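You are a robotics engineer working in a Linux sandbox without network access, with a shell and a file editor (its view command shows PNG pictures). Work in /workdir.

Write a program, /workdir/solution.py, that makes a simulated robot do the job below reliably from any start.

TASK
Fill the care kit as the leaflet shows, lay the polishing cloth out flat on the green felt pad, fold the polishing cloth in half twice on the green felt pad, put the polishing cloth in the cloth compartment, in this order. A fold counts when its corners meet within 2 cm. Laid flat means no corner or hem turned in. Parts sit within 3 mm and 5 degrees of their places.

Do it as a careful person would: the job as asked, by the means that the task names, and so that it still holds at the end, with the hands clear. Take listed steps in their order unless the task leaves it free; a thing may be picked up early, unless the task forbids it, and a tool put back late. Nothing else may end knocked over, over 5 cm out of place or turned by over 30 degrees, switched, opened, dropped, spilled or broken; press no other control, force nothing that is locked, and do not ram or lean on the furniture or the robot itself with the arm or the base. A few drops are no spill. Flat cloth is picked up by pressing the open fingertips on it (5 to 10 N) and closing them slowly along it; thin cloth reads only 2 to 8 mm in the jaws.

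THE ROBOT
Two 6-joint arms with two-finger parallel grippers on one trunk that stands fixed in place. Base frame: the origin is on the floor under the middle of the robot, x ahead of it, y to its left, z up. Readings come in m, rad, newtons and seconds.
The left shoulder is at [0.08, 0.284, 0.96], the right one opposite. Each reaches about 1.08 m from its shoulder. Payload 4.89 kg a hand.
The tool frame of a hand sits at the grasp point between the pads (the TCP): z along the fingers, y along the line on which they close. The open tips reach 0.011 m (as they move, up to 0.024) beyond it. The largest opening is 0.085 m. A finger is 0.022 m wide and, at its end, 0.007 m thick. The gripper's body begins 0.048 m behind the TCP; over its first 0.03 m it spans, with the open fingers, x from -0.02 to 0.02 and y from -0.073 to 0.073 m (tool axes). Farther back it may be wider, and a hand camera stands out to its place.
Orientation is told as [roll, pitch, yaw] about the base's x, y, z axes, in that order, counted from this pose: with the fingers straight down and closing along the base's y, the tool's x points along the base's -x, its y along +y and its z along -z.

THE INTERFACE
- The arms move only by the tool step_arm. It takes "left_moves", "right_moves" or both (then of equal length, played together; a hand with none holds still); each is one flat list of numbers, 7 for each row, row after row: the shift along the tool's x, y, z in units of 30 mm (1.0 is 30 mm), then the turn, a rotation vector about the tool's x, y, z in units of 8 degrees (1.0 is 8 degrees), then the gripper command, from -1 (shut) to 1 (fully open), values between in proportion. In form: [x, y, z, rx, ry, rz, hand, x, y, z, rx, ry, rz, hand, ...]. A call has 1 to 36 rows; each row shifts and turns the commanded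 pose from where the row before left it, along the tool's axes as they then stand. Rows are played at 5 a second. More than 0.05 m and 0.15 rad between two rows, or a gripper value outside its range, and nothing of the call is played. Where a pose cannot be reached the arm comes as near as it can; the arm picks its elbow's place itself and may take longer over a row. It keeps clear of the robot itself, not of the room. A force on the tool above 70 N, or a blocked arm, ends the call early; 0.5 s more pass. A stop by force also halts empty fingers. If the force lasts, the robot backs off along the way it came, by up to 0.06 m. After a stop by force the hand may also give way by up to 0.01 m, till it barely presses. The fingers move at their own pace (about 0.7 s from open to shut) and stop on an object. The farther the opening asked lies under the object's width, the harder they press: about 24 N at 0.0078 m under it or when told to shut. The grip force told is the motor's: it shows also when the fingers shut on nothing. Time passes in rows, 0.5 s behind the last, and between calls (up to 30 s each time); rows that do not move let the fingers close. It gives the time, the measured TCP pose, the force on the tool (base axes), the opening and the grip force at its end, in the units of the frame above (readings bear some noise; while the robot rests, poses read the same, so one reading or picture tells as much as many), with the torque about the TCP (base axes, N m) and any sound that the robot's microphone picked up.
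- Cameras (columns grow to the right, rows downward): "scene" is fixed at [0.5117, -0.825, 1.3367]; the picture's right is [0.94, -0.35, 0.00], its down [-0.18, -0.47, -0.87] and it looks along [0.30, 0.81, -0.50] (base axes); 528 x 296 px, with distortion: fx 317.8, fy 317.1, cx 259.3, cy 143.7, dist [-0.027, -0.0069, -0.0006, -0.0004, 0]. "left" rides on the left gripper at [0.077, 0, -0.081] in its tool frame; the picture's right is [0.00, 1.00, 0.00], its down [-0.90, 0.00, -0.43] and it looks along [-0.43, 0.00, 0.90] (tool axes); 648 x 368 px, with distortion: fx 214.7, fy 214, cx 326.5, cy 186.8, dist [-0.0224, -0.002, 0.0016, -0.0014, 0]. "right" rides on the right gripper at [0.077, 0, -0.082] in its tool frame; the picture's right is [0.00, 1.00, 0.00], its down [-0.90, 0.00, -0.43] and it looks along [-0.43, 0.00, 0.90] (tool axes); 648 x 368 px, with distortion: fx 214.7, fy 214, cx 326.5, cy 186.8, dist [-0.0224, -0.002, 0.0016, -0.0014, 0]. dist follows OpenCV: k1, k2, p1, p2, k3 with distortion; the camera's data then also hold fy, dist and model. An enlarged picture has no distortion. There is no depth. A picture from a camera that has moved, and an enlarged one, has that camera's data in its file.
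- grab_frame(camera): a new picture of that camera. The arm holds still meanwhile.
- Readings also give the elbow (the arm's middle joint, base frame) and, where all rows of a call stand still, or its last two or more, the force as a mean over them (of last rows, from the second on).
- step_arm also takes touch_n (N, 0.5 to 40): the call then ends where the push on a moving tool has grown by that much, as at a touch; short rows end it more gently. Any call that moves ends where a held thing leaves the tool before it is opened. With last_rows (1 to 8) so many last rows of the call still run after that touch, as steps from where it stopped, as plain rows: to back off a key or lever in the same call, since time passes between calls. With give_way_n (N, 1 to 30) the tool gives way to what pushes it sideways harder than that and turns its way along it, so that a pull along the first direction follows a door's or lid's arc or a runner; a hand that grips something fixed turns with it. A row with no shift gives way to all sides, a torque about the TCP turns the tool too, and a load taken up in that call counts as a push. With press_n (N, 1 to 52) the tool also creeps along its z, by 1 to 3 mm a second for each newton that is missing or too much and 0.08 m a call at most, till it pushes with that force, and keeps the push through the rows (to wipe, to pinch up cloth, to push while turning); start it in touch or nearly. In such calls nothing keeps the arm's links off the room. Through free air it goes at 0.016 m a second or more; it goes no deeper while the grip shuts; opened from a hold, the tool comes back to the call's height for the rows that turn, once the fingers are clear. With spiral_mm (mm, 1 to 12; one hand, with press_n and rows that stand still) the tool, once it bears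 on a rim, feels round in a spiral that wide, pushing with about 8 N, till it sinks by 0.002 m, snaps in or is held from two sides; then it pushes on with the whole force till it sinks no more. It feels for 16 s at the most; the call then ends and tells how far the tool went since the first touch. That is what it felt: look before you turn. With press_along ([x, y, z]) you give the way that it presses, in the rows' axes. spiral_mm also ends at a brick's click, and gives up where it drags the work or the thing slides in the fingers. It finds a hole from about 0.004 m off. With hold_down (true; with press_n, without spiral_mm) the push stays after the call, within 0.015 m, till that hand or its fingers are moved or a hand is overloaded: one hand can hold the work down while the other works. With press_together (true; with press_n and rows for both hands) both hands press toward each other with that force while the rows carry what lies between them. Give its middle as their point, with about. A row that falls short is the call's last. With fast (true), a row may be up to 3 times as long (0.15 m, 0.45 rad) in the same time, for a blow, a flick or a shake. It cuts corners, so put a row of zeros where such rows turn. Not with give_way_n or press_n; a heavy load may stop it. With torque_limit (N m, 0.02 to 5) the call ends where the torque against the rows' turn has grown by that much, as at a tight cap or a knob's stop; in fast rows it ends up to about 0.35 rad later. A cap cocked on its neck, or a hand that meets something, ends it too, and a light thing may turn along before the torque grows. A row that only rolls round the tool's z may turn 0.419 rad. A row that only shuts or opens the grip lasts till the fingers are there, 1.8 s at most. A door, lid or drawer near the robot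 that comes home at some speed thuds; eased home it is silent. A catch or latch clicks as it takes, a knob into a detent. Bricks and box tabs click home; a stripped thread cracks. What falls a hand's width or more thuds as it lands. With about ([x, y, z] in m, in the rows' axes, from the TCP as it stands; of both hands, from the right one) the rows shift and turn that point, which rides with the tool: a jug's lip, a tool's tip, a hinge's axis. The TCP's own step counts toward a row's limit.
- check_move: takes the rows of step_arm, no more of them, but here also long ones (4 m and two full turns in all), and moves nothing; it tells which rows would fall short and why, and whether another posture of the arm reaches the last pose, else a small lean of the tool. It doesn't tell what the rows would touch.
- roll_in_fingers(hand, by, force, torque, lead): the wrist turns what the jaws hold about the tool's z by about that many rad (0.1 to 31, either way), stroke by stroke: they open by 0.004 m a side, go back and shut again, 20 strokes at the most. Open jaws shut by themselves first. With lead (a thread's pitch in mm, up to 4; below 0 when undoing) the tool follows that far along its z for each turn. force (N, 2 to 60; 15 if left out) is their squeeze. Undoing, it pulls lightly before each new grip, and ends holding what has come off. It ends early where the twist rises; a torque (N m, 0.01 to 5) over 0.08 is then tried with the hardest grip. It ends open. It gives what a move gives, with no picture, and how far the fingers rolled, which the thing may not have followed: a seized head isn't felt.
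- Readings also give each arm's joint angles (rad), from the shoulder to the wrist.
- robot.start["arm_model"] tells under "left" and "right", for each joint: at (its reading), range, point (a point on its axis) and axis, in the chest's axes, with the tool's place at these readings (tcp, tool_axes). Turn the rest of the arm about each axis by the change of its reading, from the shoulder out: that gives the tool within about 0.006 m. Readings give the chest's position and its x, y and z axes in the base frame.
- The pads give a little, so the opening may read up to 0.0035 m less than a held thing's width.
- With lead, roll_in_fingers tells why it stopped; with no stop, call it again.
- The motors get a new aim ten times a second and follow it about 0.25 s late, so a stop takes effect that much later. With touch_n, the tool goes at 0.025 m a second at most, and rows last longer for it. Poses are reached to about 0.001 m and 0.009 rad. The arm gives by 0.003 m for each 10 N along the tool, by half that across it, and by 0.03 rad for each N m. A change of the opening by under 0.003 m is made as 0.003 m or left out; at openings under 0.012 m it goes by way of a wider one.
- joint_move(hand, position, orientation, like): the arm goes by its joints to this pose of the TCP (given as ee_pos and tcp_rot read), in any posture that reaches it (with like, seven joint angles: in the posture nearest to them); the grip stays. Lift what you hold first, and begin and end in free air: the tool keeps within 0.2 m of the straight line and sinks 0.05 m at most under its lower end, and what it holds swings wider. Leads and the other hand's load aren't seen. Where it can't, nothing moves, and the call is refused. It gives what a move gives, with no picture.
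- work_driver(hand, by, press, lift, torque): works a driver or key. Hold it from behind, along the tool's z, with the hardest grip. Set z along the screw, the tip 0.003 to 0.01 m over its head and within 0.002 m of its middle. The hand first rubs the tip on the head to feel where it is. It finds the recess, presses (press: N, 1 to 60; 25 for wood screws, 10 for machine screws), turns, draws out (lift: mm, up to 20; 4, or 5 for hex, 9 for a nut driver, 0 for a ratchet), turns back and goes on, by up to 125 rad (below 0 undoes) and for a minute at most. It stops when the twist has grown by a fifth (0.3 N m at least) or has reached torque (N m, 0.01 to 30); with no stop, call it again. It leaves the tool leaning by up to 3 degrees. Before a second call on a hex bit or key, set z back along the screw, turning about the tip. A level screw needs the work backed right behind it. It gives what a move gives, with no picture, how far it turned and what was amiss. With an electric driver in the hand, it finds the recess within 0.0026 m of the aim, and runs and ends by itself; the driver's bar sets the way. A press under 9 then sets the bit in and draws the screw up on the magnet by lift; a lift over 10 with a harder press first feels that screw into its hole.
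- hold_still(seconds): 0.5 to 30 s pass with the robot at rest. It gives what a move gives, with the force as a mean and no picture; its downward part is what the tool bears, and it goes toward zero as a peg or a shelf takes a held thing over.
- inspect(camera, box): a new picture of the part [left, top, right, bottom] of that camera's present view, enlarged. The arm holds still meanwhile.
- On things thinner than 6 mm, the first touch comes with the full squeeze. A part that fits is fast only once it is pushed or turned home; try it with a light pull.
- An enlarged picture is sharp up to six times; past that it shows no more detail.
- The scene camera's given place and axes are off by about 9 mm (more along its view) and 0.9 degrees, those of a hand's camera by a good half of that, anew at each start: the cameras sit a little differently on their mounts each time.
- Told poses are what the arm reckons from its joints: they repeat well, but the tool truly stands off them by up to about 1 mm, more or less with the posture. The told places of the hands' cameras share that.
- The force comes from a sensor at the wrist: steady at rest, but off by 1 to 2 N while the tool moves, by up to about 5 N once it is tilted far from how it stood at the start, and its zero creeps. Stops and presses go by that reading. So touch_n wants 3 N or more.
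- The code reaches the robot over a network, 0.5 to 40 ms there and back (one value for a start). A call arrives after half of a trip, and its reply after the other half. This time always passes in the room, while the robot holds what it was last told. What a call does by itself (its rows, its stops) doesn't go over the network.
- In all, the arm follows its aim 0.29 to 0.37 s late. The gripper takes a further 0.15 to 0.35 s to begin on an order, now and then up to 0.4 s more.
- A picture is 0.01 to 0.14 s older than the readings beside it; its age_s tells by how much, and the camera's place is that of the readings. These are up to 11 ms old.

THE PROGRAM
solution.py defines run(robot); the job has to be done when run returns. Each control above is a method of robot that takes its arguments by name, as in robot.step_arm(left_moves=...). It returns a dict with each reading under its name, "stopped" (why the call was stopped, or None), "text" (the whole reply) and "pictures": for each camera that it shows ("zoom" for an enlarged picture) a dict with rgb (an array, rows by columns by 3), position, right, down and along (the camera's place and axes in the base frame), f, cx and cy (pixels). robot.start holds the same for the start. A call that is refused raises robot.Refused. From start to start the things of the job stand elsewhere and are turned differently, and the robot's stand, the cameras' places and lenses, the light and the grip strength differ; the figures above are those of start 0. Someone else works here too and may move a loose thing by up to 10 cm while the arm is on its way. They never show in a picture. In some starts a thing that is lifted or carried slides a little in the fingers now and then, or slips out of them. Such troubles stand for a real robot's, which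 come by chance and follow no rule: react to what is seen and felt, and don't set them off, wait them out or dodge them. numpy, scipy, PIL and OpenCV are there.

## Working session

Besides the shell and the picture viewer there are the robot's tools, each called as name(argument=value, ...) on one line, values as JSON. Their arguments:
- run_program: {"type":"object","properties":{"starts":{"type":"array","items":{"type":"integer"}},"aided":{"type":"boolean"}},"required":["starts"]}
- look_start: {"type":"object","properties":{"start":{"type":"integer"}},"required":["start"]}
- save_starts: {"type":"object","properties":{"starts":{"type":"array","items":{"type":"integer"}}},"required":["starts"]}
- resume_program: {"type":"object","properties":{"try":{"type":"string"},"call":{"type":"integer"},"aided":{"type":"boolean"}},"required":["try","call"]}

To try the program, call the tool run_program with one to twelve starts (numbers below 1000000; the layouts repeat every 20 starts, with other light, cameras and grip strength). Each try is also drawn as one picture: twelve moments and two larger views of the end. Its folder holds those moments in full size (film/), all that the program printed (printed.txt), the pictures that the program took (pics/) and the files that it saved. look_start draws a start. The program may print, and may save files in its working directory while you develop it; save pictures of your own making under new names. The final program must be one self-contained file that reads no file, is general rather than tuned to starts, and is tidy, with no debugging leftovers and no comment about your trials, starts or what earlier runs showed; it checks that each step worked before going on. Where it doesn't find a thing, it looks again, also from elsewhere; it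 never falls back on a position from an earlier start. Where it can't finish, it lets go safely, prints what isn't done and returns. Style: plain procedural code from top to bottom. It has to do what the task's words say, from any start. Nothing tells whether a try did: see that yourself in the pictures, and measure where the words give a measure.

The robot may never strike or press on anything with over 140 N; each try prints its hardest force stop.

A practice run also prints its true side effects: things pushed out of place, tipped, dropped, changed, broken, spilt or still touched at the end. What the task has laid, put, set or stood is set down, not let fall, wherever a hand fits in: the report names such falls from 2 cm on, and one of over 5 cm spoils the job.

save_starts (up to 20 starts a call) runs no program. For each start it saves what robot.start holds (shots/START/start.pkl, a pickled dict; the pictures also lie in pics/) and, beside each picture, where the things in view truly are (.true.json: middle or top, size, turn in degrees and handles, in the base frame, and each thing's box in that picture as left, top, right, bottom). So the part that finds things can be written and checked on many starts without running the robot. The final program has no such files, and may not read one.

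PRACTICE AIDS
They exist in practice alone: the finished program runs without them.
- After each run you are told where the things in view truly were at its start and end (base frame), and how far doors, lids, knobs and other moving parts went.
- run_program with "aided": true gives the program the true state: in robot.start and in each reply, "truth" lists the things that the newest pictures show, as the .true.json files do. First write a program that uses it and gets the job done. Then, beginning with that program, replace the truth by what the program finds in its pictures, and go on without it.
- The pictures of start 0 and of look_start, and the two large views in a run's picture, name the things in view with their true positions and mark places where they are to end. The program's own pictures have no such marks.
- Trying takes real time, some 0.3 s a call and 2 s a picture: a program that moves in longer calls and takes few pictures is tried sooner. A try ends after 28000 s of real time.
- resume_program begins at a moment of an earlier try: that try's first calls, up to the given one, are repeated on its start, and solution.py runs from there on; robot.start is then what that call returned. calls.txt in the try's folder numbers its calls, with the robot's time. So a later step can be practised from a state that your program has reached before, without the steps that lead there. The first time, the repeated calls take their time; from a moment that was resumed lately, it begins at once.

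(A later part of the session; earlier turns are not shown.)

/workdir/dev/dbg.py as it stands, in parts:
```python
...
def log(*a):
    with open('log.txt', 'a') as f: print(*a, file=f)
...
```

run_program(starts=[134,121,130,120,128,135,136,139,142,143,144,145], aided=true)

```text
start 134: the program ran to its end; ended at 403 s after 219 calls; force stops 0; side effects: none; picture: runs/095_start134/film.png
truly, at the start (base frame, m): cork block middle [0.66, -0.125, 0.755], turned 68.0 degrees; wax tin middle [0.701, -0.293, 0.756], turned 47.0 degrees; wax brush middle [0.713, -0.377, 0.77], turned -84.0 degrees; oil bottle middle [0.769, -0.482, 0.786], turned -110.0 degrees; yellow wax stick middle [0.635, -0.289, 0.771], turned 92.0 degrees; red wax stick middle [0.773, -0.532, 0.771], turned 103.0 degrees; black wax stick middle [0.706, -0.501, 0.771], turned 132.0 degrees; polishing cloth middle [0.752, 0.403, 0.755], its own corners [[0.633, 0.423, 0.743], [0.657, 0.356, 0.751], [0.837, 0.411, 0.741], [0.787, 0.506, 0.745]], 30% lying open; green felt pad top [0.795, 0.115, 0.743], turned -90.0 degrees; cloth compartment top [0.862, -0.2, 0.746], turned -90.0 degrees; care kit tray middle [0.862, -0.27, 0.757], turned -90.0 degrees
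truly, at the end (base frame, m): cork block middle [0.83, -0.337, 0.761], turned 90.0 degrees; wax tin middle [0.92, -0.338, 0.762], turned 46.0 degrees; wax brush middle [0.922, -0.403, 0.776], turned -84.0 degrees; oil bottle middle [0.865, -0.402, 0.792], turned -110.0 degrees; yellow wax stick middle [0.785, -0.381, 0.777], turned 92.0 degrees; red wax stick middle [0.785, -0.418, 0.777], turned 101.0 degrees; black wax stick middle [0.818, -0.4, 0.777], turned 131.0 degrees; polishing cloth middle [0.863, -0.197, 0.748], its own corners [[0.789, -0.127, 0.748], [0.793, -0.13, 0.75], [0.802, -0.123, 0.747], [0.793, -0.13, 0.747]], 26% lying open; green felt pad top [0.795, 0.115, 0.743], turned -90.0 degrees; cloth compartment top [0.862, -0.198, 0.746], turned -90.0 degrees; care kit tray middle [0.862, -0.268, 0.757], turned -90.0 degrees
The job is done.
! #86 t=129.0 carry_part/<genexpr> r q=[0.7734,  w=0.0 stopped in row 3 (right hand): the held thing left the tool; th
! sight_tray [0.8618, -0.2698, 0.7392, -0.0121]
= kit 200 probes 1321111 worst 2
= flat True draws 1 strokes 3 ((0.751, 0.99), [290, 293, 294, 294, 411, 417])
= pinch True [0.002, 0.002]
= strip True [0.266, 0.151] 0.978 (0.754, [[0, 5, 0], [-5, -1, 5], [-290, -6, -18], 'max', 7])
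= hem True [0.002, 0.002]
= packet True [0.147, 0.151] 0.977 (0.755, [[-1, 4, 0], [3, -1, -1], [-1, -2, 2], 'max', 5])
= slid 0.011 [[-1, 4, 0], [6, -5, -1], [-2, 0, 2], 'max', 8]
= crease True 0.004
= end True [[-4, 3, -2], [-9, -7, 0], [6, 2, -2], 'max', 14]
403 840

start 121: the program ran to its end; ended at 223 s after 153 calls; force stops 0; side effects: none; picture: runs/095_start121/film.png
truly, at the start (base frame, m): cork block middle [0.743, -0.076, 0.755], turned -88.0 degrees; wax tin middle [0.747, -0.001, 0.756], turned 93.0 degrees; wax brush middle [0.668, -0.162, 0.77], turned -174.0 degrees; oil bottle middle [0.734, -0.317, 0.786], turned 154.0 degrees; yellow wax stick middle [0.839, -0.391, 0.771], turned 150.0 degrees; red wax stick middle [0.675, -0.275, 0.771], turned -86.0 degrees; black wax stick middle [0.673, -0.094, 0.771], turned -63.0 degrees; polishing cloth middle [0.89, 0.503, 0.758], its own corners [[0.814, 0.563, 0.756], [0.79, 0.495, 0.749], [0.984, 0.458, 0.741], [0.955, 0.592, 0.741]], 27% lying open; green felt pad top [0.845, 0.215, 0.743], turned -90.0 degrees; cloth compartment top [0.912, -0.1, 0.746], turned -90.0 degrees; care kit tray middle [0.912, -0.17, 0.757], turned -90.0 degrees
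truly, at the end (base frame, m): cork block middle [0.882, -0.237, 0.761], turned -91.0 degrees; wax tin middle [0.97, -0.237, 0.762], turned 92.0 degrees; wax brush middle [0.971, -0.305, 0.776], turned 170.0 degrees; oil bottle middle [0.915, -0.302, 0.792], turned 153.0 degrees; yellow wax stick middle [0.836, -0.28, 0.777], turned 150.0 degrees; red wax stick middle [0.835, -0.318, 0.777], turned -87.0 degrees; black wax stick middle [0.774, -0.164, 0.749], turned -101.0 degrees; polishing cloth middle [0.89, 0.503, 0.758], its own corners [[0.814, 0.563, 0.756], [0.79, 0.495, 0.749], [0.984, 0.458, 0.741], [0.955, 0.592, 0.741]], 27% lying open; green felt pad top [0.845, 0.215, 0.743], turned -90.0 degrees; cloth compartment top [0.913, -0.098, 0.746], turned -90.0 degrees; care kit tray middle [0.912, -0.168, 0.757], turned -90.0 degrees
Stopped, as the black wax stick could not be packed. Not done: fill the care kit; lay the cloth out flat; fold the cloth twice; put the cloth in its compartment.
! #110 t=173.8 carry_part/<genexpr> r q=[0.7767  w=0.0 stopped in row 6 (right hand): the held thing left the tool; th
! sight_tray [0.9127, -0.1698, 0.7396, -0.0137]
! sight_tray [0.9126, -0.1699, 0.7396, -0.0138]
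! sight_tray [0.9123, -0.1699, 0.7396, -0.0138]
! sight_tray [0.9123, -0.1698, 0.7396, -0.0136]
! sight_tray [0.9123, -0.1697, 0.7396, -0.0127]
223 344

start 130: the program ran to its end; ended at 120 s after 84 calls; force stops 0; side effects: none; picture: runs/095_start130/film.png
truly, at the start (base frame, m): cork block middle [0.698, -0.188, 0.755], turned -95.0 degrees; wax tin middle [0.645, -0.095, 0.756], turned -58.0 degrees; wax brush middle [0.684, -0.551, 0.77], turned -96.0 degrees; oil bottle middle [0.675, -0.259, 0.786], turned -121.0 degrees; yellow wax stick middle [0.71, -0.388, 0.771], turned -129.0 degrees; red wax stick middle [0.71, -0.329, 0.771], turned -61.0 degrees; black wax stick middle [0.617, -0.228, 0.771], turned 140.0 degrees; polishing cloth middle [0.843, 0.473, 0.758], its own corners [[0.76, 0.499, 0.742], [0.764, 0.425, 0.755], [0.949, 0.477, 0.741], [0.847, 0.566, 0.741]], 26% lying open; green felt pad top [0.795, 0.115, 0.743], turned -90.0 degrees; cloth compartment top [0.862, -0.2, 0.746], turned -90.0 degrees
truly, at the end (base frame, m): cork block middle [0.698, -0.189, 0.755], turned -95.0 degrees; wax tin middle [0.729, -0.129, 0.768], turned -8.0 degrees; wax brush middle [0.684, -0.551, 0.77], turned -96.0 degrees; oil bottle middle [0.675, -0.259, 0.786], turned -121.0 degrees; yellow wax stick middle [0.71, -0.388, 0.771], turned -129.0 degrees; red wax stick middle [0.71, -0.329, 0.771], turned -61.0 degrees; black wax stick middle [0.617, -0.228, 0.771], turned 140.0 degrees; polishing cloth middle [0.843, 0.473, 0.758], its own corners [[0.76, 0.499, 0.742], [0.764, 0.425, 0.755], [0.949, 0.477, 0.741], [0.847, 0.566, 0.741]], 26% lying open; green felt pad top [0.795, 0.115, 0.743], turned -90.0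 degrees; cloth compartment top [0.862, -0.2, 0.746], turned -90.0 degrees; care kit tray middle [0.862, -0.27, 0.757], turned -90.0 degrees
Stopped, as the wax tin could not be packed. Not done: fill the care kit; lay the cloth out flat; fold the cloth twice; put the cloth in its compartment.
! #30 t=45.2 carry_part/<genexpr> r q=[0.7634,   w=0.0 stopped in row 6 (right hand): the held thing left the tool; th
120 180

start 120: the program ran to its end; ended at 403 s after 210 calls; force stops 0; side effects: none; picture: runs/095_start120/film.png
truly, at the start (base frame, m): cork block middle [0.742, -0.123, 0.755], turned 178.0 degrees; wax tin middle [0.687, -0.008, 0.756], turned -85.0 degrees; wax brush middle [0.757, -0.22, 0.77], turned -63.0 degrees; oil bottle middle [0.757, -0.307, 0.786], turned -105.0 degrees; yellow wax stick middle [0.7, -0.277, 0.771], turned -88.0 degrees; red wax stick middle [0.686, -0.15, 0.771], turned 168.0 degrees; black wax stick middle [0.776, -0.425, 0.771], turned 149.0 degrees; polishing cloth middle [0.948, 0.533, 0.757], its own corners [[0.846, 0.575, 0.741], [0.845, 0.498, 0.75], [1.034, 0.529, 0.741], [0.968, 0.628, 0.742]], 30% lying open; green felt pad top [0.845, 0.215, 0.743], turned -90.0 degrees; cloth compartment top [0.912, -0.1, 0.746], turned -90.0 degrees; care kit tray middle [0.912, -0.17, 0.757], turned -90.0 degrees
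truly, at the end (base frame, m): cork block middle [0.882, -0.237, 0.761], turned 90.0 degrees; wax tin middle [0.969, -0.239, 0.762], turned -84.0 degrees; wax brush middle [0.972, -0.303, 0.776], turned -62.0 degrees; oil bottle middle [0.915, -0.302, 0.792], turned -103.0 degrees; yellow wax stick middle [0.835, -0.281, 0.777], turned -88.0 degrees; red wax stick middle [0.835, -0.318, 0.777], turned 168.0 degrees; black wax stick middle [0.869, -0.3, 0.777], turned 149.0 degrees; polishing cloth middle [0.92, -0.095, 0.749], its own corners [[0.847, -0.024, 0.748], [0.848, -0.031, 0.753], [0.86, -0.021, 0.747], [0.851, -0.026, 0.747]], 26% lying open; green felt pad top [0.845, 0.215, 0.743], turned -90.0 degrees; cloth compartment top [0.912, -0.099, 0.746], turned -90.0 degrees; care kit tray middle [0.912, -0.169, 0.757], turned -90.0 degrees
The job is done.
! #65 t=106.0 carry_part/<genexpr> r q=[0.7588,  w=0.0 stopped in row 4 (right hand): the held thing left the tool; th
! sight_tray [0.9121, -0.1676, 0.7397, -0.0035]
= kit 200 probes 1111111 worst 2
= flat True draws 1 strokes 3 ((0.753, 0.99), [289, 291, 294, 295, 412, 415])
= pinch True [0.0019, 0.0019]
= strip True [0.269, 0.151] 0.974 (0.753, [[-4, 7, 0], [-6, -2, 5], [-291, -6, -18], 'max', 8])
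= hem True [0.0019, 0.0019]
= packet True [0.148, 0.149] 0.979 (0.754, [[-3, 7, 0], [6, -2, -1], [-2, -2, 2], 'max', 8])
= slid 0.014 [[-3, 6, 0], [8, -5, -1], [-2, 0, 2], 'max', 10]
= crease True 0.0029
= end True [[-1, 7, -5], [-9, -5, 0], [8, 4, -4], 'max', 17]
403 855

start 128: the program ran to its end; ended at 406 s after 210 calls; force stops 0; side effects: none; picture: runs/095_start128/film.png
truly, at the start (base frame, m): cork block middle [0.735, -0.18, 0.755], turned 99.0 degrees; wax tin middle [0.702, -0.076, 0.756], turned 173.0 degrees; wax brush middle [0.838, -0.513, 0.77], turned -90.0 degrees; oil bottle middle [0.725, -0.264, 0.786], turned 82.0 degrees; yellow wax stick middle [0.784, -0.277, 0.771], turned -104.0 degrees; red wax stick middle [0.683, -0.375, 0.771], turned 87.0 degrees; black wax stick middle [0.84, -0.419, 0.771], turned 63.0 degrees; polishing cloth middle [0.831, 0.504, 0.756], its own corners [[0.73, 0.5, 0.741], [0.766, 0.43, 0.749], [0.912, 0.546, 0.741], [0.797, 0.59, 0.741]], 26% lying open; green felt pad top [0.845, 0.165, 0.743], turned -90.0 degrees; cloth compartment top [0.912, -0.15, 0.746], turned -90.0 degrees
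truly, at the end (base frame, m): cork block middle [0.882, -0.287, 0.761], turned 90.0 degrees; wax tin middle [0.97, -0.289, 0.762], turned 172.0 degrees; wax brush middle [0.972, -0.354, 0.776], turned -91.0 degrees; oil bottle middle [0.915, -0.354, 0.792], turned 81.0 degrees; yellow wax stick middle [0.837, -0.331, 0.777], turned -103.0 degrees; red wax stick middle [0.837, -0.37, 0.777], turned 78.0 degrees; black wax stick middle [0.869, -0.35, 0.777], turned 14.0 degrees; polishing cloth middle [0.913, -0.146, 0.749], its own corners [[0.837, -0.08, 0.748], [0.841, -0.08, 0.752], [0.848, -0.073, 0.747], [0.841, -0.08, 0.747]], 26% lying open; green felt pad top [0.845, 0.165, 0.743], turned -90.0 degrees; cloth compartment top [0.912, -0.148, 0.746], turned -90.0 degrees; care kit tray middle [0.912, -0.218, 0.757], turned -90.0 degrees
The job is done.
! #101 t=167.2 carry_part/<genexpr> r q=[0.8402  w=0.0 stopped in row 5 (right hand): the held thing left the tool; th
! sight_tray [0.9122, -0.2205, 0.7394, -0.0097]
= kit 203 probes 1111111 worst 2
= flat True draws 1 strokes 3 ((0.752, 0.99), [289, 293, 293, 294, 411, 415])
= pinch True [0.002, 0.002]
= strip True [0.268, 0.151] 0.979 (0.754, [[1, 2, 1], [-4, -2, 5], [-290, -4, -17], 'max', 7])
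= hem True [0.002, 0.002]
= packet True [0.149, 0.15] 0.972 (0.755, [[0, 1, 1], [2, -2, 0], [-2, 0, 2], 'max', 4])
= slid 0.01 [[0, 1, 1], [4, -5, 0], [-1, 2, 2], 'max', 6]
= crease True 0.005
= end True [[-4, 0, -4], [-7, -7, 0], [6, 4, -3], 'max', 13]
406 773

start 135: the program ran to its end; ended at 385 s after 200 calls; force stops 0; side effects: none; picture: runs/095_start135/film.png
truly, at the start (base frame, m): cork block middle [0.685, -0.12, 0.755], turned -87.0 degrees; wax tin middle [0.633, -0.262, 0.756], turned -30.0 degrees; wax brush middle [0.681, -0.558, 0.77], turned 113.0 degrees; oil bottle middle [0.696, -0.446, 0.786], turned 168.0 degrees; yellow wax stick middle [0.628, -0.41, 0.771], turned -110.0 degrees; red wax stick middle [0.714, -0.305, 0.771], turned 64.0 degrees; black wax stick middle [0.717, -0.364, 0.771], turned -68.0 degrees; polishing cloth middle [0.865, 0.424, 0.757], its own corners [[0.784, 0.492, 0.742], [0.759, 0.416, 0.75], [0.956, 0.38, 0.741], [0.958, 0.495, 0.741]], 29% lying open; green felt pad top [0.795, 0.115, 0.743], turned -90.0 degrees; cloth compartment top [0.862, -0.2, 0.746], turned -90.0 degrees; care kit tray middle [0.862, -0.27, 0.757], turned -90.0 degrees
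truly, at the end (base frame, m): cork block middle [0.832, -0.337, 0.761], turned -90.0 degrees; wax tin middle [0.919, -0.337, 0.762], turned -31.0 degrees; wax brush middle [0.922, -0.403, 0.776], turned 113.0 degrees; oil bottle middle [0.865, -0.402, 0.792], turned 168.0 degrees; yellow wax stick middle [0.785, -0.381, 0.777], turned -110.0 degrees; red wax stick middle [0.785, -0.418, 0.777], turned 64.0 degrees; black wax stick middle [0.819, -0.399, 0.777], turned -68.0 degrees; polishing cloth middle [0.867, -0.195, 0.749], its own corners [[0.794, -0.125, 0.748], [0.797, -0.128, 0.75], [0.806, -0.122, 0.747], [0.797, -0.125, 0.747]], 27% lying open; green felt pad top [0.795, 0.115, 0.743], turned -90.0 degrees; cloth compartment top [0.862, -0.198, 0.746], turned -90.0 degrees; care kit tray middle [0.862, -0.268, 0.757], turned -90.0 degrees
The job is done.
= kit 175 probes 1111111 worst 2
= flat True draws 1 strokes 4 ((0.751, 0.99), [293, 294, 294, 294, 415, 415])
= pinch True [0.0021, 0.0021]
= strip True [0.268, 0.149] 0.976 (0.756, [[1, 4, 1], [-4, 3, 7], [-292, -4, -15], 'max', 9])
= hem True [0.0021, 0.0021]
= packet True [0.147, 0.149] 0.97 (0.756, [[1, 3, 1], [2, 3, 0], [0, -3, 2], 'max', 7])
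= slid 0.012 [[1, 3, 1], [6, -3, -1], [-2, 0, 2], 'max', 7]
= crease True 0.0032
= end True [[-3, 3, -2], [-9, -3, 0], [6, 3, -2], 'max', 12]
385 795

start 136: the program ran to its end; ended at 414 s after 206 calls; force stops 0; side effects: none; picture: runs/095_start136/film.png
truly, at the start (base frame, m): cork block middle [0.695, -0.23, 0.755], turned -97.0 degrees; wax tin middle [0.709, -0.096, 0.756], turned -87.0 degrees; wax brush middle [0.7, -0.333, 0.77], turned 81.0 degrees; oil bottle middle [0.651, -0.428, 0.786], turned 133.0 degrees; yellow wax stick middle [0.61, -0.147, 0.771], turned -110.0 degrees; red wax stick middle [0.636, -0.313, 0.771], turned 164.0 degrees; black wax stick middle [0.688, -0.171, 0.771], turned 1.0 degrees; polishing cloth middle [0.785, 0.488, 0.756], its own corners [[0.712, 0.532, 0.748], [0.69, 0.456, 0.749], [0.881, 0.455, 0.741], [0.826, 0.576, 0.744]], 31% lying open; green felt pad top [0.795, 0.115, 0.743], turned -90.0 degrees; cloth compartment top [0.862, -0.2, 0.746], turned -90.0 degrees; care kit tray middle [0.862, -0.27, 0.757], turned -90.0 degrees
truly, at the end (base frame, m): cork block middle [0.832, -0.338, 0.761], turned -90.0 degrees; wax tin middle [0.921, -0.339, 0.762], turned -86.0 degrees; wax brush middle [0.922, -0.404, 0.776], turned 81.0 degrees; oil bottle middle [0.865, -0.403, 0.792], turned 132.0 degrees; yellow wax stick middle [0.785, -0.381, 0.777], turned -109.0 degrees; red wax stick middle [0.785, -0.419, 0.777], turned 164.0 degrees; black wax stick middle [0.818, -0.401, 0.777], turned 2.0 degrees; polishing cloth middle [0.868, -0.196, 0.749], its own corners [[0.793, -0.127, 0.748], [0.795, -0.131, 0.753], [0.806, -0.123, 0.747], [0.796, -0.13, 0.747]], 27%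 lying open; green felt pad top [0.795, 0.115, 0.743], turned -90.0 degrees; cloth compartment top [0.862, -0.199, 0.746], turned -90.0 degrees; care kit tray middle [0.862, -0.269, 0.757], turned -90.0 degrees
The job is done.
= kit 176 probes 1111111 worst 2
= flat True draws 1 strokes 3 ((0.755, 0.98), [287, 288, 295, 295, 410, 415])
= pinch True [0.0019, 0.0019]
= strip True [0.27, 0.157] 0.927 (0.756, [[0, 4, 5], [-5, -2, 4], [-288, -1, -22], 'max', 7])
= hem False [0.0564, 0.0564]
= strip True [0.27, 0.157] 0.924 (0.756, [[-1, 4, 5], [-5, -1, 3], [-289, -2, -22], 'max', 6])
= hem True [0.0019, 0.0024]
= packet True [0.153, 0.152] 0.946 (0.764, [[-1, 4, 0], [4, -4, -4], [0, 3, 5], 'max', 10])
= slid 0.01 [[-1, 4, 0], [8, -5, -4], [-2, 2, 5], 'max', 12]
= crease True 0.0031
= end True [[-2, 4, -5], [-10, -7, 0], [7, 2, -4], 'max', 15]
414 857

start 139: the program ran to its end; ended at 356 s after 182 calls; force stops 1, the hardest at 70 N; side effects: none; picture: runs/095_start139/film.png
truly, at the start (base frame, m): cork block middle [0.748, -0.152, 0.755], turned -114.0 degrees; wax tin middle [0.676, -0.061, 0.756], turned -94.0 degrees; wax brush middle [0.672, -0.253, 0.77], turned 28.0 degrees; oil bottle middle [0.756, -0.291, 0.786], turned 53.0 degrees; yellow wax stick middle [0.814, -0.483, 0.771], turned 130.0 degrees; red wax stick middle [0.735, -0.043, 0.771], turned 24.0 degrees; black wax stick middle [0.811, -0.436, 0.771], turned -11.0 degrees; polishing cloth middle [0.932, 0.45, 0.757], its own corners [[0.825, 0.445, 0.742], [0.858, 0.377, 0.748], [1.022, 0.483, 0.741], [0.915, 0.553, 0.741]], 28% lying open; green felt pad top [0.845, 0.165, 0.743], turned -90.0 degrees; cloth compartment top [0.912, -0.15, 0.746], turned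 -90.0 degrees
truly, at the end (base frame, m): cork block middle [0.882, -0.287, 0.761], turned -90.0 degrees; wax tin middle [0.97, -0.288, 0.762], turned -94.0 degrees; wax brush middle [0.971, -0.352, 0.776], turned 31.0 degrees; oil bottle middle [0.915, -0.352, 0.792], turned 53.0 degrees; yellow wax stick middle [0.836, -0.33, 0.777], turned 130.0 degrees; red wax stick middle [0.834, -0.368, 0.777], turned 24.0 degrees; black wax stick middle [0.869, -0.351, 0.777], turned -12.0 degrees; polishing cloth middle [0.801, 0.156, 0.754], its own corners [[0.713, 0.134, 0.744], [0.725, 0.109, 0.744], [0.763, 0.162, 0.759], [0.758, 0.169, 0.766]], 19% lying open; green felt pad top [0.845, 0.165, 0.743], turned -90.0 degrees; cloth compartment top [0.912, -0.148, 0.746], turned -90.0 degrees; care kit tray middle [0.912, -0.218, 0.757], turned -90.0 degrees
Stopped, as the first fold is not neat. Not done: fold the cloth twice; put the cloth in its compartment.
= kit 186 probes 1111111 worst 2
= flat True draws 1 strokes 3 ((0.753, 0.99), [291, 291, 295, 295, 414, 415])
= pinch True [0.002, 0.002]
= strip True [0.265, 0.15] 0.973 (0.754, [[-3, 4, 1], [-6, -2, 3], [-280, -5, -30], 'max', 7])
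! #172 t=324.8 grasp_hem/follow_hem l q=[0.6401  w=0.042 stopped in row 2 (right hand): the force on the tool passed i
! #172 t=324.8 grasp_hem/follow_hem r q=[0.639,  w=0.0116 stopped in row 2 (right hand): the force on the tool passed 
= hem False [0.042, 0.0116]
hook is_neat ValueError('zero-size array to reduction operation maximum which has no identity')
356 739

start 142: the program ran to its end; ended at 396 s after 215 calls; force stops 0; side effects: none; picture: runs/095_start142/film.png
truly, at the start (base frame, m): cork block middle [0.752, -0.131, 0.755], turned -90.0 degrees; wax tin middle [0.757, -0.05, 0.756], turned -58.0 degrees; wax brush middle [0.75, -0.31, 0.77], turned 153.0 degrees; oil bottle middle [0.671, -0.068, 0.786], turned -131.0 degrees; yellow wax stick middle [0.691, -0.425, 0.771], turned 44.0 degrees; red wax stick middle [0.731, -0.386, 0.771], turned -48.0 degrees; black wax stick middle [0.677, -0.156, 0.771], turned 173.0 degrees; polishing cloth middle [0.911, 0.526, 0.759], its own corners [[0.82, 0.546, 0.746], [0.835, 0.468, 0.756], [0.999, 0.542, 0.741], [0.944, 0.636, 0.741]], 26% lying open; green felt pad top [0.845, 0.165, 0.743], turned -90.0 degrees; cloth compartment top [0.912, -0.15, 0.746], turned -90.0 degrees; care kit tray middle [0.912, -0.22, 0.757], turned -90.0 degrees
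truly, at the end (base frame, m): cork block middle [0.882, -0.288, 0.761], turned -90.0 degrees; wax tin middle [0.97, -0.29, 0.762], turned -78.0 degrees; wax brush middle [0.971, -0.354, 0.776], turned 153.0 degrees; oil bottle middle [0.916, -0.355, 0.792], turned -131.0 degrees; yellow wax stick middle [0.836, -0.332, 0.777], turned 44.0 degrees; red wax stick middle [0.835, -0.37, 0.777], turned -48.0 degrees; black wax stick middle [0.867, -0.351, 0.777], turned 174.0 degrees; polishing cloth middle [0.945, -0.159, 0.753], its own corners [[0.859, -0.086, 0.747], [0.854, -0.101, 0.75], [0.899, -0.12, 0.747], [0.864, -0.118, 0.747]], 28% lying open; green felt pad top [0.845, 0.165, 0.743], turned -90.0 degrees; cloth compartment top [0.912, -0.149, 0.746], turned -90.0 degrees; care kit tray middle [0.912, -0.219, 0.757], turned -90.0 degrees
Stopped, as the cloth does not lie within its compartment. Not done: put the cloth in its compartment.
! held wax tin [1.1, -0.7, 3.3]
= kit 179 probes 1111131 worst 2
= flat True draws 1 strokes 3 ((0.755, 0.98), [288, 289, 293, 294, 411, 412])
= pinch True [0.0019, 0.0015]
= strip True [0.264, 0.157] 0.937 (0.76, [[16, 3, 6], [1, 27, 23], [-282, -4, -32], 'max', 35])
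= hem True [0.0015, 0.0019]
= packet True [0.152, 0.163] 0.936 (0.764, [[16, 5, 0], [-5, 25, -1], [6, -16, 2], 'max', 31])
= slid 0.002 [[16, -5, 1], [29, 14, 0], [-14, -18, 2], 'max', 43]
= slid 0.014 [[13, -5, 2], [31, 9, 1], [-16, -16, 2], 'max', 42]
= crease True 0.0028
= end False [[5, 15, -3], [-35, 2, 0], [25, -26, -2], 'max', 52]
396 849

start 143: the program ran to its end; ended at 396 s after 210 calls; force stops 0; side effects: none; picture: runs/095_start143/film.png
truly, at the start (base frame, m): cork block middle [0.653, -0.134, 0.755], turned -90.0 degrees; wax tin middle [0.653, -0.056, 0.756], turned 169.0 degrees; wax brush middle [0.694, -0.377, 0.77], turned 8.0 degrees; oil bottle middle [0.668, -0.221, 0.786], turned -110.0 degrees; yellow wax stick middle [0.636, -0.363, 0.771], turned -131.0 degrees; red wax stick middle [0.735, -0.537, 0.771], turned -172.0 degrees; black wax stick middle [0.673, -0.459, 0.771], turned -133.0 degrees; polishing cloth middle [0.787, 0.511, 0.757], its own corners [[0.694, 0.546, 0.741], [0.695, 0.467, 0.749], [0.872, 0.515, 0.741], [0.86, 0.607, 0.743]], 28% lying open; green felt pad top [0.795, 0.165, 0.743], turned -90.0 degrees; cloth compartment top [0.862, -0.15, 0.746], turned -90.0 degrees
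truly, at the end (base frame, m): cork block middle [0.833, -0.289, 0.761], turned -91.0 degrees; wax tin middle [0.92, -0.29, 0.762], turned 168.0 degrees; wax brush middle [0.922, -0.355, 0.776], turned 8.0 degrees; oil bottle middle [0.865, -0.355, 0.792], turned -106.0 degrees; yellow wax stick middle [0.785, -0.333, 0.777], turned -127.0 degrees; red wax stick middle [0.786, -0.371, 0.777], turned -172.0 degrees; black wax stick middle [0.82, -0.353, 0.777], turned -133.0 degrees; polishing cloth middle [0.868, -0.148, 0.749], its own corners [[0.793, -0.079, 0.747], [0.797, -0.082, 0.751], [0.807, -0.076, 0.747], [0.797, -0.079, 0.747]], 27% lying open; green felt pad top [0.795, 0.165, 0.743], turned -90.0 degrees; cloth compartment top [0.862, -0.15, 0.746], turned -90.0 degrees; care kit tray middle [0.862, -0.22, 0.757], turned -90.0 degrees
The job is done.
! held cork block [-0.5, -1.5, -3.8]
= kit 198 probes 1111111 worst 1
= flat True draws 1 strokes 3 ((0.751, 0.99), [290, 292, 295, 295, 413, 415])
= pinch True [0.0021, 0.0021]
= strip True [0.268, 0.151] 0.973 (0.755, [[0, 6, 0], [-5, 4, 4], [-290, -6, -18], 'max', 8])
= hem True [0.0021, 0.0021]
= packet True [0.147, 0.151] 0.967 (0.755, [[0, 4, 0], [3, 3, -2], [-2, -2, 2], 'max', 7])
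= slid 0.011 [[1, 5, 0], [6, -1, -2], [-2, 1, 2], 'max', 7]
= crease True 0.0029
= end True [[-4, 3, -4], [-10, -3, 0], [7, 3, -2], 'max', 14]
396 825

start 144: the program ran to its end; ended at 382 s after 196 calls; force stops 0; side effects: none; picture: runs/095_start144/film.png
truly, at the start (base frame, m): cork block middle [0.689, -0.104, 0.755], turned -93.0 degrees; wax tin middle [0.712, -0.344, 0.756], turned 77.0 degrees; wax brush middle [0.627, -0.329, 0.77], turned -93.0 degrees; oil bottle middle [0.614, -0.265, 0.786], turned -2.0 degrees; yellow wax stick middle [0.714, -0.506, 0.771], turned -4.0 degrees; red wax stick middle [0.717, -0.262, 0.771], turned 30.0 degrees; black wax stick middle [0.898, -0.501, 0.771], turned -16.0 degrees; polishing cloth middle [0.872, 0.437, 0.757], its own corners [[0.802, 0.449, 0.741], [0.786, 0.382, 0.749], [0.955, 0.456, 0.741], [0.882, 0.538, 0.741]], 25% lying open; green felt pad top [0.795, 0.115, 0.743], turned -90.0 degrees; cloth compartment top [0.862, -0.2, 0.746], turned -90.0 degrees; care kit tray middle [0.862, -0.27, 0.757], turned -90.0 degrees
truly, at the end (base frame, m): cork block middle [0.832, -0.337, 0.761], turned -90.0 degrees; wax tin middle [0.92, -0.339, 0.762], turned 76.0 degrees; wax brush middle [0.92, -0.403, 0.776], turned -79.0 degrees; oil bottle middle [0.864, -0.403, 0.792], turned -3.0 degrees; yellow wax stick middle [0.785, -0.381, 0.777], turned -5.0 degrees; red wax stick middle [0.784, -0.418, 0.777], turned 30.0 degrees; black wax stick middle [0.819, -0.4, 0.777], turned -16.0 degrees; polishing cloth middle [0.869, -0.195, 0.748], its own corners [[0.792, -0.127, 0.748], [0.795, -0.129, 0.752], [0.807, -0.122, 0.747], [0.796, -0.129, 0.747]], 26%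 lying open; green felt pad top [0.795, 0.115, 0.743], turned -90.0 degrees; cloth compartment top [0.862, -0.198, 0.746], turned -90.0 degrees; care kit tray middle [0.862, -0.268, 0.757], turned -90.0 degrees
The job is done.
= kit 176 probes 1111111 worst 2
= flat True draws 1 strokes 3 ((0.751, 0.99), [290, 293, 293, 294, 411, 416])
= pinch True [0.0019, 0.0019]
= strip True [0.268, 0.151] 0.978 (0.754, [[-1, 5, 1], [-4, -1, 6], [-290, -4, -18], 'max', 7])
= hem True [0.0019, 0.0019]
= packet True [0.148, 0.15] 0.972 (0.755, [[-1, 5, 0], [2, -2, 0], [-2, -2, 2], 'max', 5])
= slid 0.015 [[-2, 4, 0], [4, -2, -1], [-3, -1, 2], 'max', 7]
= crease True 0.003
= end True [[-3, 2, -4], [-11, -7, 0], [8, 2, -3], 'max', 16]
382 816

start 145: the program ran to its end; ended at 376 s after 195 calls; force stops 0; side effects: none; picture: runs/095_start145/film.png
truly, at the start (base frame, m): cork block middle [0.66, -0.166, 0.755], turned 94.0 degrees; wax tin middle [0.7, -0.092, 0.756], turned -87.0 degrees; wax brush middle [0.716, -0.259, 0.77], turned -115.0 degrees; oil bottle middle [0.668, -0.332, 0.786], turned 10.0 degrees; yellow wax stick middle [0.65, -0.481, 0.771], turned 3.0 degrees; red wax stick middle [0.663, -0.244, 0.771], turned 84.0 degrees; black wax stick middle [0.647, -0.393, 0.771], turned 97.0 degrees; polishing cloth middle [0.795, 0.476, 0.756], its own corners [[0.686, 0.485, 0.741], [0.709, 0.412, 0.75], [0.871, 0.496, 0.741], [0.841, 0.581, 0.741]], 29% lying open; green felt pad top [0.795, 0.115, 0.743], turned -90.0 degrees; cloth compartment top [0.862, -0.2, 0.746], turned -90.0 degrees; care kit tray middle [0.862, -0.27, 0.757], turned -90.0 degrees
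truly, at the end (base frame, m): cork block middle [0.831, -0.337, 0.761], turned 90.0 degrees; wax tin middle [0.919, -0.338, 0.762], turned -85.0 degrees; wax brush middle [0.921, -0.403, 0.776], turned -116.0 degrees; oil bottle middle [0.864, -0.403, 0.792], turned 10.0 degrees; yellow wax stick middle [0.786, -0.38, 0.777], turned 3.0 degrees; red wax stick middle [0.785, -0.419, 0.777], turned 83.0 degrees; black wax stick middle [0.819, -0.399, 0.777], turned 96.0 degrees; polishing cloth middle [0.867, -0.195, 0.749], its own corners [[0.793, -0.126, 0.747], [0.796, -0.129, 0.752], [0.808, -0.119, 0.747], [0.798, -0.126, 0.747]], 27% lying open; green felt pad top [0.795, 0.115, 0.743], turned -90.0 degrees; cloth compartment top [0.862, -0.198, 0.746], turned -90.0 degrees; care kit tray middle [0.862, -0.268, 0.757], turned -90.0 degrees
The job is done.
= kit 169 probes 1111111 worst 2
= flat True draws 1 strokes 3 ((0.76, 0.98), [287, 288, 294, 294, 407, 414])
= pinch True [0.0021, 0.0021]
= strip True [0.268, 0.15] 0.98 (0.755, [[0, 4, 1], [-5, 0, 5], [-292, -7, -16], 'max', 7])
= hem True [0.0021, 0.0021]
= packet True [0.149, 0.15] 0.973 (0.755, [[-1, 3, 0], [2, 0, -2], [-2, 0, 3], 'max', 6])
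= slid 0.012 [[0, 3, 0], [3, -1, -3], [-4, 1, 2], 'max', 7]
= crease True 0.0032
= end True [[-3, 3, -5], [-10, -7, 0], [8, 5, -2], 'max', 17]
376 779
```

```bash
cd /workdir; awk '/= pinch/{f=1} f' runs/095_start139/log.txt | cut -c1-230 | head -40; ls runs/095_start139 | tail -22
```

```text
   = pinch True [0.002, 0.002]
#153 t=287.0 fold_once/carry l q=[0.9501, 0.2264, 0.9114, 0.0266, 0.2392, -0.0054] F=[-0.2, 0.2, -0.1] w=0.002  
#153 t=287.0 fold_once/carry r q=[0.6875, 0.2259, 0.9124, 0.0141, 0.11, 0.0035] F=[0.3, -0.5, -0.6] w=0.002  
#154 t=291.5 fold_once/carry l q=[0.9498, 0.055, 0.7549, 0.026, 0.2344, -0.0106] F=[-0.4, 0.7, 0.3] w=0.002  
#154 t=291.5 fold_once/carry r q=[0.6883, 0.0565, 0.7531, 0.0226, 0.0982, -0.0068] F=[0.5, 0.3, 0.1] w=0.002  
#155 t=293.1 fold_once/carry l q=[0.9024, 0.059, 0.7539, 0.0489, 0.2366, -0.0061] F=[0.1, 0.4, 0.3] w=0.002  
#155 t=293.1 fold_once/carry r q=[0.6398, 0.0526, 0.754, 0.0443, 0.0965, -0.0097] F=[0.7, -0.1, -0.8] w=0.002  
#156 PIC 033_far_hem left
   cloth ([[0.915, 0.186, 0.745], [0.918, 0.182, 0.744], [0.622, 0.183, 0.733], [0.62, 0.181, 0.737]], 0.765, 0.48) [5, 5, 293, 295, 296, 298]
#157 t=294.1 fold_once/carry l q=[0.8934, 0.0598, 0.7549, 0.056, 0.2376, -0.0034] F=[0.1, 0.2, 0.2] w=0.002  
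#157 t=294.1 fold_once/carry r q=[0.6304, 0.0527, 0.7538, 0.0443, 0.0965, -0.0097] F=[1.3, 0.7, 0.0] w=0.002  
#158 PIC 034_far_hem left
   cloth ([[0.905, 0.187, 0.745], [0.908, 0.183, 0.744], [0.617, 0.181, 0.722], [0.616, 0.179, 0.723]], 0.766, 0.48) [2, 5, 289, 290, 292, 293]
#159 t=295.9 let_go/set_grip l q=[0.8933, 0.0599, 0.754, 0.056, 0.2356, -0.0035] F=[-0.1, 0.4, 0.1] w=0.03  
#159 t=295.9 let_go/set_grip r q=[0.6303, 0.0527, 0.7537, 0.0443, 0.0965, -0.0097] F=[1.0, 0.3, -0.5] w=0.03  
#160 t=297.4 fold_once/let_go l q=[0.8898, 0.06, 0.8486, 0.056, 0.2356, -0.0035] F=[-0.4, 0.3, 0.2] w=0.03  
#160 t=297.4 fold_once/let_go r q=[0.629, 0.0525, 0.8491, 0.0443, 0.0965, -0.0097] F=[0.8, 0.5, -0.6] w=0.03  
#161 t=298.4 sight_folded/park r q=[0.629, 0.0524, 0.9192, 0.044, 0.025, 0.0011] F=[0.9, 0.1, 0.2] w=0.03  ['right hand out of reach, approached as far as the arm can: row 2 (row 2: the arm would meet the other arm; short by 0.02 
#162 t=299.9 sight_folded/look_down l q=[0.8189, 0.1305, 0.9989, -0.005, 0.007, -0.004] F=[-0.2, 0.4, 0.0] w=0.0  
#163 PIC 035_look_down left
   cloth ([[0.905, 0.187, 0.745], [0.908, 0.183, 0.744], [0.63, 0.181, 0.713], [0.624, 0.179, 0.716]], 0.754, 0.49) [5, 7, 277, 280, 283, 285]
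   corners [[0.902, 0.187], [0.646, 0.184], [0.647, 0.035], [0.907, 0.043]] blunt 0.016 area 0.448
STATE strip 163
   = strip True [0.265, 0.15] 0.973 (0.754, [[-3, 4, 1], [-6, -2, 3], [-280, -5, -30], 'max', 7])
#164 t=305.9 grasp_hem/follow_hem l q=[0.649, 0.1619, 0.738, -1.6092, 1.0888, -0.1022] F=[-1.5, 0.6, 0.0] w=0.0568  
#164 t=305.9 grasp_hem/follow_hem r q=[0.6515, 0.0602, 0.7374, 1.8439, 1.0181, 0.5133] F=[1.5, -0.2, -0.8] w=0.056  
#165 t=309.6 grasp_hem/follow_hem l q=[0.6336, 0.1618, 0.7482, -1.6074, 1.0977, -0.0897] F=[-0.9, 0.4, 0.4] w=0.002  
#165 t=309.6 grasp_hem/follow_hem r q=[0.6335, 0.061, 0.7478, 1.8323, 1.0193, 0.5078] F=[2.4, 0.1, 0.0] w=0.01  
#166 t=310.9 clamped/set_grip r q=[0.6335, 0.061, 0.7478, 1.8323, 1.0193, 0.5078] F=[2.7, -0.1, -0.1] w=0.016  
#167 t=313.0 clamped/set_grip r q=[0.6335, 0.061, 0.7478, 1.8323, 1.0193, 0.5078] F=[2.6, 0.2, 0.2] w=0.01  
#168 t=318.9 clamped/set_grip r q=[0.6334, 0.061, 0.7478, 1.8323, 1.0193, 0.5078] F=[2.5, -0.1, 0.1] w=0.016  
#169 t=320.3 clamped/set_grip r q=[0.6335, 0.061, 0.7478, 1.8323, 1.0193, 0.5078] F=[2.4, -0.2, -0.1] w=0.0096  
#170 t=321.6 clamped/set_grip r q=[0.6335, 0.061, 0.7478, 1.8323, 1.0193, 0.5078] F=[2.3, 0.0, 0.1] w=0.0156  
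#171 t=323.9 clamped/set_grip r q=[0.6335, 0.061, 0.7477, 1.8323, 1.0193, 0.5078] F=[2.6, 0.0, 0.0] w=0.0085  
#172 t=324.8 grasp_hem/follow_hem l q=[0.6401, 0.1618, 0.744, -1.6117, 1.0975, -0.0918] F=[-1.3, -0.3, 0.1] w=0.042 stopped in row 2 (right hand): the force on the tool passed its limit at 70 N (the reading ['stops so far: 1, the 
#172 t=324.8 grasp_hem/follow_hem r q=[0.639, 0.0613, 0.7452, 1.8323, 1.0193, 0.5078] F=[2.4, 0.7, -0.7] w=0.0116 stopped in row 2 (right hand): the force on the tool passed its limit at 70 N (the reading ['stops so far: 1, the ha
   = hem False [0.042, 0.0116]
#173 t=330.2 sight_folded/park r q=[0.6417, -0.3353, 0.9885, 0.0, 0.002, 0.003] F=[0.4, -0.1, -0.1] w=0.0564  ['stops so far: 1, the hardest at 70 N']
#174 t=334.9 sight_folded/look_down l q=[0.8179, 0.1316, 0.999, -0.0, 0.0, -0.011] F=[-0.5, 0.2, -0.1] w=0.0029  ['stops so far: 1, the hardest at 70 N']
#175 PIC 036_look_down left
026_pack_part.pkl
027_look_down.pkl
028_sight_cloth.pkl
029_look_down.pkl
030_wing_spans.pkl
031_look_down.pkl
032_look_down.pkl
033_far_hem.pkl
034_far_hem.pkl
035_look_down.pkl
036_look_down.pkl
calls.txt
film
film.png
flat.state
kit.state
log.txt
pics
printed.txt
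solution.py
strip.state
survey.state
```

```bash
cd /workdir; awk '/= pinch/{f=1} f' runs/095_start136/log.txt | cut -c1-200 | head -34
```

```text
   = pinch True [0.0019, 0.0019]
#149 t=277.5 fold_once/carry l q=[0.8994, 0.2255, 0.9121, 0.0047, 0.086, -0.0066] F=[-0.2, 0.5, -0.1] w=0.0019  
#149 t=277.5 fold_once/carry r q=[0.639, 0.2256, 0.9121, 0.0048, 0.092, -0.0045] F=[0.1, -0.9, -0.3] w=0.0019  
#150 t=282.1 fold_once/carry l q=[0.8988, 0.0552, 0.7535, 0.0026, 0.089, -0.0087] F=[-0.2, 0.3, 0.1] w=0.0019  
#150 t=282.1 fold_once/carry r q=[0.6413, 0.0558, 0.7543, 0.0128, 0.094, -0.0028] F=[0.4, 0.7, 0.0] w=0.0019  
#151 t=283.7 fold_once/carry l q=[0.8511, 0.0598, 0.7547, 0.0188, 0.0841, -0.0034] F=[-0.8, -0.1, 0.6] w=0.0019  
#151 t=283.7 fold_once/carry r q=[0.5892, 0.0521, 0.7535, 0.0415, 0.0934, -0.0071] F=[0.5, -0.2, -0.2] w=0.0019  
#152 PIC 032_far_hem left
   cloth ([[0.867, 0.184, 0.749], [0.867, 0.18, 0.744], [0.573, 0.183, 0.733], [0.571, 0.181, 0.737]], 0.767, 0.48) [5, 6, 294, 294, 296, 296]
#153 t=284.9 fold_once/carry l q=[0.8421, 0.0593, 0.7543, 0.0275, 0.0912, -0.0075] F=[-0.7, -0.2, 0.0] w=0.0019  
#153 t=284.9 fold_once/carry r q=[0.5821, 0.0533, 0.7546, 0.0415, 0.0934, -0.0071] F=[0.7, -0.1, -0.1] w=0.0019  
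#154 PIC 033_far_hem left
   cloth ([[0.859, 0.184, 0.748], [0.86, 0.18, 0.744], [0.567, 0.182, 0.729], [0.565, 0.181, 0.73]], 0.767, 0.48) [2, 6, 293, 293, 295, 295]
#155 t=286.8 let_go/set_grip l q=[0.8421, 0.0593, 0.7543, 0.0275, 0.0912, -0.0075] F=[-1.0, 0.2, 0.3] w=0.03  
#155 t=286.8 let_go/set_grip r q=[0.5817, 0.0526, 0.7546, 0.0416, 0.0933, -0.0051] F=[1.0, 0.1, 0.2] w=0.03  
#156 t=288.2 fold_once/let_go l q=[0.841, 0.0593, 0.8488, 0.0275, 0.0912, -0.0075] F=[-0.1, 0.4, 0.6] w=0.03  
#156 t=288.2 fold_once/let_go r q=[0.5806, 0.0526, 0.8491, 0.0416, 0.0933, -0.0051] F=[0.3, 0.0, 0.2] w=0.03  
#157 t=291.4 sight_folded/park r q=[0.5912, -0.3856, 0.9881, -0.003, -0.002, 0.005] F=[-0.1, -0.2, 0.1] w=0.03  
#158 t=292.8 sight_folded/look_down l q=[0.7675, 0.1305, 0.9979, -0.0, 0.005, -0.002] F=[-0.5, 0.3, 0.0] w=0.0  
#159 PIC 034_look_down left
   cloth ([[0.859, 0.184, 0.749], [0.859, 0.18, 0.744], [0.573, 0.182, 0.722], [0.568, 0.18, 0.726]], 0.756, 0.49) [6, 7, 287, 287, 292, 292]
   corners [[0.857, 0.187], [0.596, 0.185], [0.596, 0.035], [0.863, 0.057]] blunt 0.031 area 0.455
STATE strip 159
   = strip True [0.27, 0.157] 0.927 (0.756, [[0, 4, 5], [-5, -2, 4], [-288, -1, -22], 'max', 7])
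#160 t=299.1 grasp_hem/follow_hem l q=[0.6011, 0.1632, 0.7379, -1.5885, 1.0902, -0.071] F=[-0.1, 0.9, 1.1] w=0.0559  
#160 t=299.1 grasp_hem/follow_hem r q=[0.6019, 0.062, 0.738, 1.8606, 1.0084, 0.5326] F=[-1.6, 2.0, 1.2] w=0.0564  
#161 t=302.8 grasp_hem/follow_hem l q=[0.5839, 0.1621, 0.7478, -1.5882, 1.106, -0.0749] F=[-0.3, 1.3, 1.3] w=0.0019  
#161 t=302.8 grasp_hem/follow_hem r q=[0.5851, 0.0601, 0.7483, 1.8685, 1.0079, 0.5394] F=[1.1, 1.4, 1.5] w=0.0115  
#162 t=304.3 clamped/set_grip r q=[0.5851, 0.0601, 0.7483, 1.8685, 1.0079, 0.5394] F=[0.8, 1.3, 1.4] w=0.0175  
#163 t=306.0 clamped/set_grip r q=[0.5851, 0.0601, 0.7483, 1.8685, 1.0079, 0.5394] F=[0.9, 1.3, 1.5] w=0.0115  
#164 t=307.5 clamped/set_grip r q=[0.5851, 0.0601, 0.7483, 1.8685, 1.0079, 0.5394] F=[1.0, 1.4, 1.4] w=0.0175  
#165 t=309.4 clamped/set_grip r q=[0.5851, 0.0601, 0.7483, 1.8685, 1.0079, 0.5394] F=[0.9, 1.2, 1.6] w=0.0115  
#166 t=310.9 clamped/set_grip r q=[0.5851, 0.0601, 0.7483, 1.8685, 1.0079, 0.5394] F=[0.8, 1.3, 1.5] w=0.0175  
#167 t=312.4 clamped/set_grip r q=[0.5851, 0.0601, 0.7483, 1.8685, 1.0079, 0.5394] F=[1.0, 1.4, 1.5] w=0.0113  
```

```bash
cd /workdir; cat > dev/oh.py <<'E'
import glob,re,sys,numpy as np
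rows=[]
for f in sorted(sum([glob.glob(f'runs/{p}_*/log.txt') for p in sys.argv[1:]],[])):
    L=open(f).read().split('\n'); edge=None
    for i,l in enumerate(L):
        m=re.search(r"survey \{.*'edge': ([\d.]+)",l)
        if m: edge=float(m[1])
        if l.startswith('   = strip') and edge:
            c=[x for x in L[:i] if x.startswith('   cloth')][-1]; C=np.array(eval(c[c.index('(')+1:c.index(']]')+2]))
            C=C[np.argsort(-C[:,0])]; E=round(edge/0.05-0.9)*0.05+0.045
            w=[re.search(r' w=([\d.]+)',x)[1] for x in L[i:i+7] if 'follow_hem' in x][2:4]
            n=sum('far_hem' in x and 'PIC' in x for x in L[:i])
            rows.append((round((0.294-C[:2,0].mean()+E)*1000),round((edge-E)*1000,1),np.round((C[2:,2]-0.74)*1000),w,n,f[5:17])); break
for r in sorted(rows,key=lambda r:r[0]): print(*r)
E
python3 dev/oh.py 078 085 095
```

```text
27 -0.6 [-14.  -7.] ['0.002', '0.002'] 2 085_start123
27 -1.6 [-14.  -9.] ['0.0019', '0.0019'] 2 085_start133
27 -1.2 [-14.  -7.] ['0.0021', '0.0021'] 2 095_start135
28 -1.9 [-15. -11.] ['0.0019', '0.0019'] 2 078_start102
28 -0.9 [-16. -11.] ['0.0019', '0.0019'] 2 078_start111
28 -0.7 [-14. -10.] ['0.0019', '0.0019'] 2 085_start121
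28 -1.0 [-16. -11.] ['0.0019', '0.0019'] 2 095_start120
28 -2.3 [-14.  -9.] ['0.0021', '0.0021'] 2 095_start145
29 -2.3 [-15. -11.] ['0.0021', '0.0021'] 2 078_start106
29 -0.9 [-18. -15.] ['0.002', '0.002'] 2 078_start109
29 -0.6 [-15. -10.] ['0.002', '0.002'] 2 095_start128
30 -1.5 [-17. -14.] ['0.002', '0.002'] 2 078_start101
30 -1.5 [-17. -12.] ['0.002', '0.002'] 2 078_start104
30 -2.2 [-16. -11.] ['0.002', '0.002'] 2 078_start112
30 -1.1 [-18. -12.] ['0.0019', '0.0019'] 2 085_start120
30 -2.4 [-18. -12.] ['0.0019', '0.0019'] 2 085_start127
30 -2.7 [-19. -14.] ['0.0019', '0.0019'] 2 085_start130
30 -1.2 [-16. -11.] ['0.002', '0.002'] 2 095_start134
30 -1.9 [-18. -14.] ['0.0019', '0.0115'] 2 095_start136
30 -2.6 [-16. -12.] ['0.0021', '0.0021'] 2 095_start143
30 -1.4 [-16. -10.] ['0.0019', '0.0019'] 2 095_start144
31 -2.2 [-18. -13.] ['0.0023', '0.002'] 2 078_start105
32 -2.2 [-20. -17.] ['0.0019', '0.0113'] 2 085_start136
33 -2.0 [-27. -24.] ['0.002', '0.01'] 2 095_start139
35 -1.9 [-26. -21.] ['0.0021', '0.0021'] 2 085_start122
38 -1.5 [-13. -36.] ['0.0015', '0.0019'] 2 095_start142
```

```bash
cd /workdir; cat dev/x13.tpl
```

```text
P = dict(film=1, way=None); P.update(PARAMS)
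_short = short
def short(): return _short(peek(box=(60, 70, 330, 230)))
def fold_again(corners, along):
    far_left, near_left, near_right, far_right = corners
    near = np.array([near_left - 0.022 * leftward(along), near_right + 0.026 * leftward(along)])
    near -= np.outer(near[:, 0] - S["edge"] + 0.009, along) / along[0]
    far = far_left - np.outer((0.022, 0.022 + apart(*near)), unit(far_left - far_right))
    bite = SIDE - np.linalg.norm(far - near, axis=1); print('bite', bite)
    if bite.min() < 0.004 or not grasp_hem(near, along):
        return False
    mid = far - SIDE / 2 * along
    def arch(end, stations):
        way = [(near + share * (end - near) + height * UP, pitch) for share, height, pitch in stations]
        if P['film']:
            for w in way:
                follow_hem([w], along, 0.02); print(r3((w[0] - mid)[:, [0, 2]] * 1000, 0)); spy('fold', mid[1] + vec(0, 0, 0.03), 0.13); look('left', mid[0] + 0.02 * leftward(along), 0.16)
        else: follow_hem(way, along, 0.02)
    way = P['way'] or ((0.03, 0.045, 0.9), (0.15, 0.075, 0.55), (0.32, 0.085, 0.2), (0.5, 0.08, 0), (0.66, 0.07, -0.15), (0.76, 0.057, -0.2), (0.85, 0.045, -0.2))
    arch(far - np.outer(bite + 0.02, along), way[:5])
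    end = far_hem(far, along) - np.outer(bite + 0.015, along)
    arch(end, way[5:] + ((1, 0.019, 0),))
    follow_hem([(end + ahead * along + height * UP, 0) for ahead, height in ((0.012, 0.019), (0.03, 0.016), (0.03, 0.046))], along, 0.005, [0.03] * 3)
    follow_hem([(end + 0.04 * np.outer((1, -1), leftward(along)) + 0.13 * UP, 0)], along, 0.04)
    return True
def run(robot):
    resume(robot, STATE)
    p, c, along = sight_folded(0.26, 0.44, 0.002)
    fold_again(c, along)
    p, c, along = sight_folded(0.22, 0.36, 0.005); print(short(), seen('polishing cloth')['top_z'], area(p) / np.ptp(p @ along) / np.ptp(p @ leftward(along)))
    move('left', pose(vec(c[1][0] + 0.055, c[1][1] + 0.075, 0.77), -1.57, (0, -0.75))); side('a', c[1] + (0.015, 0, 0.005), 0.08)
```

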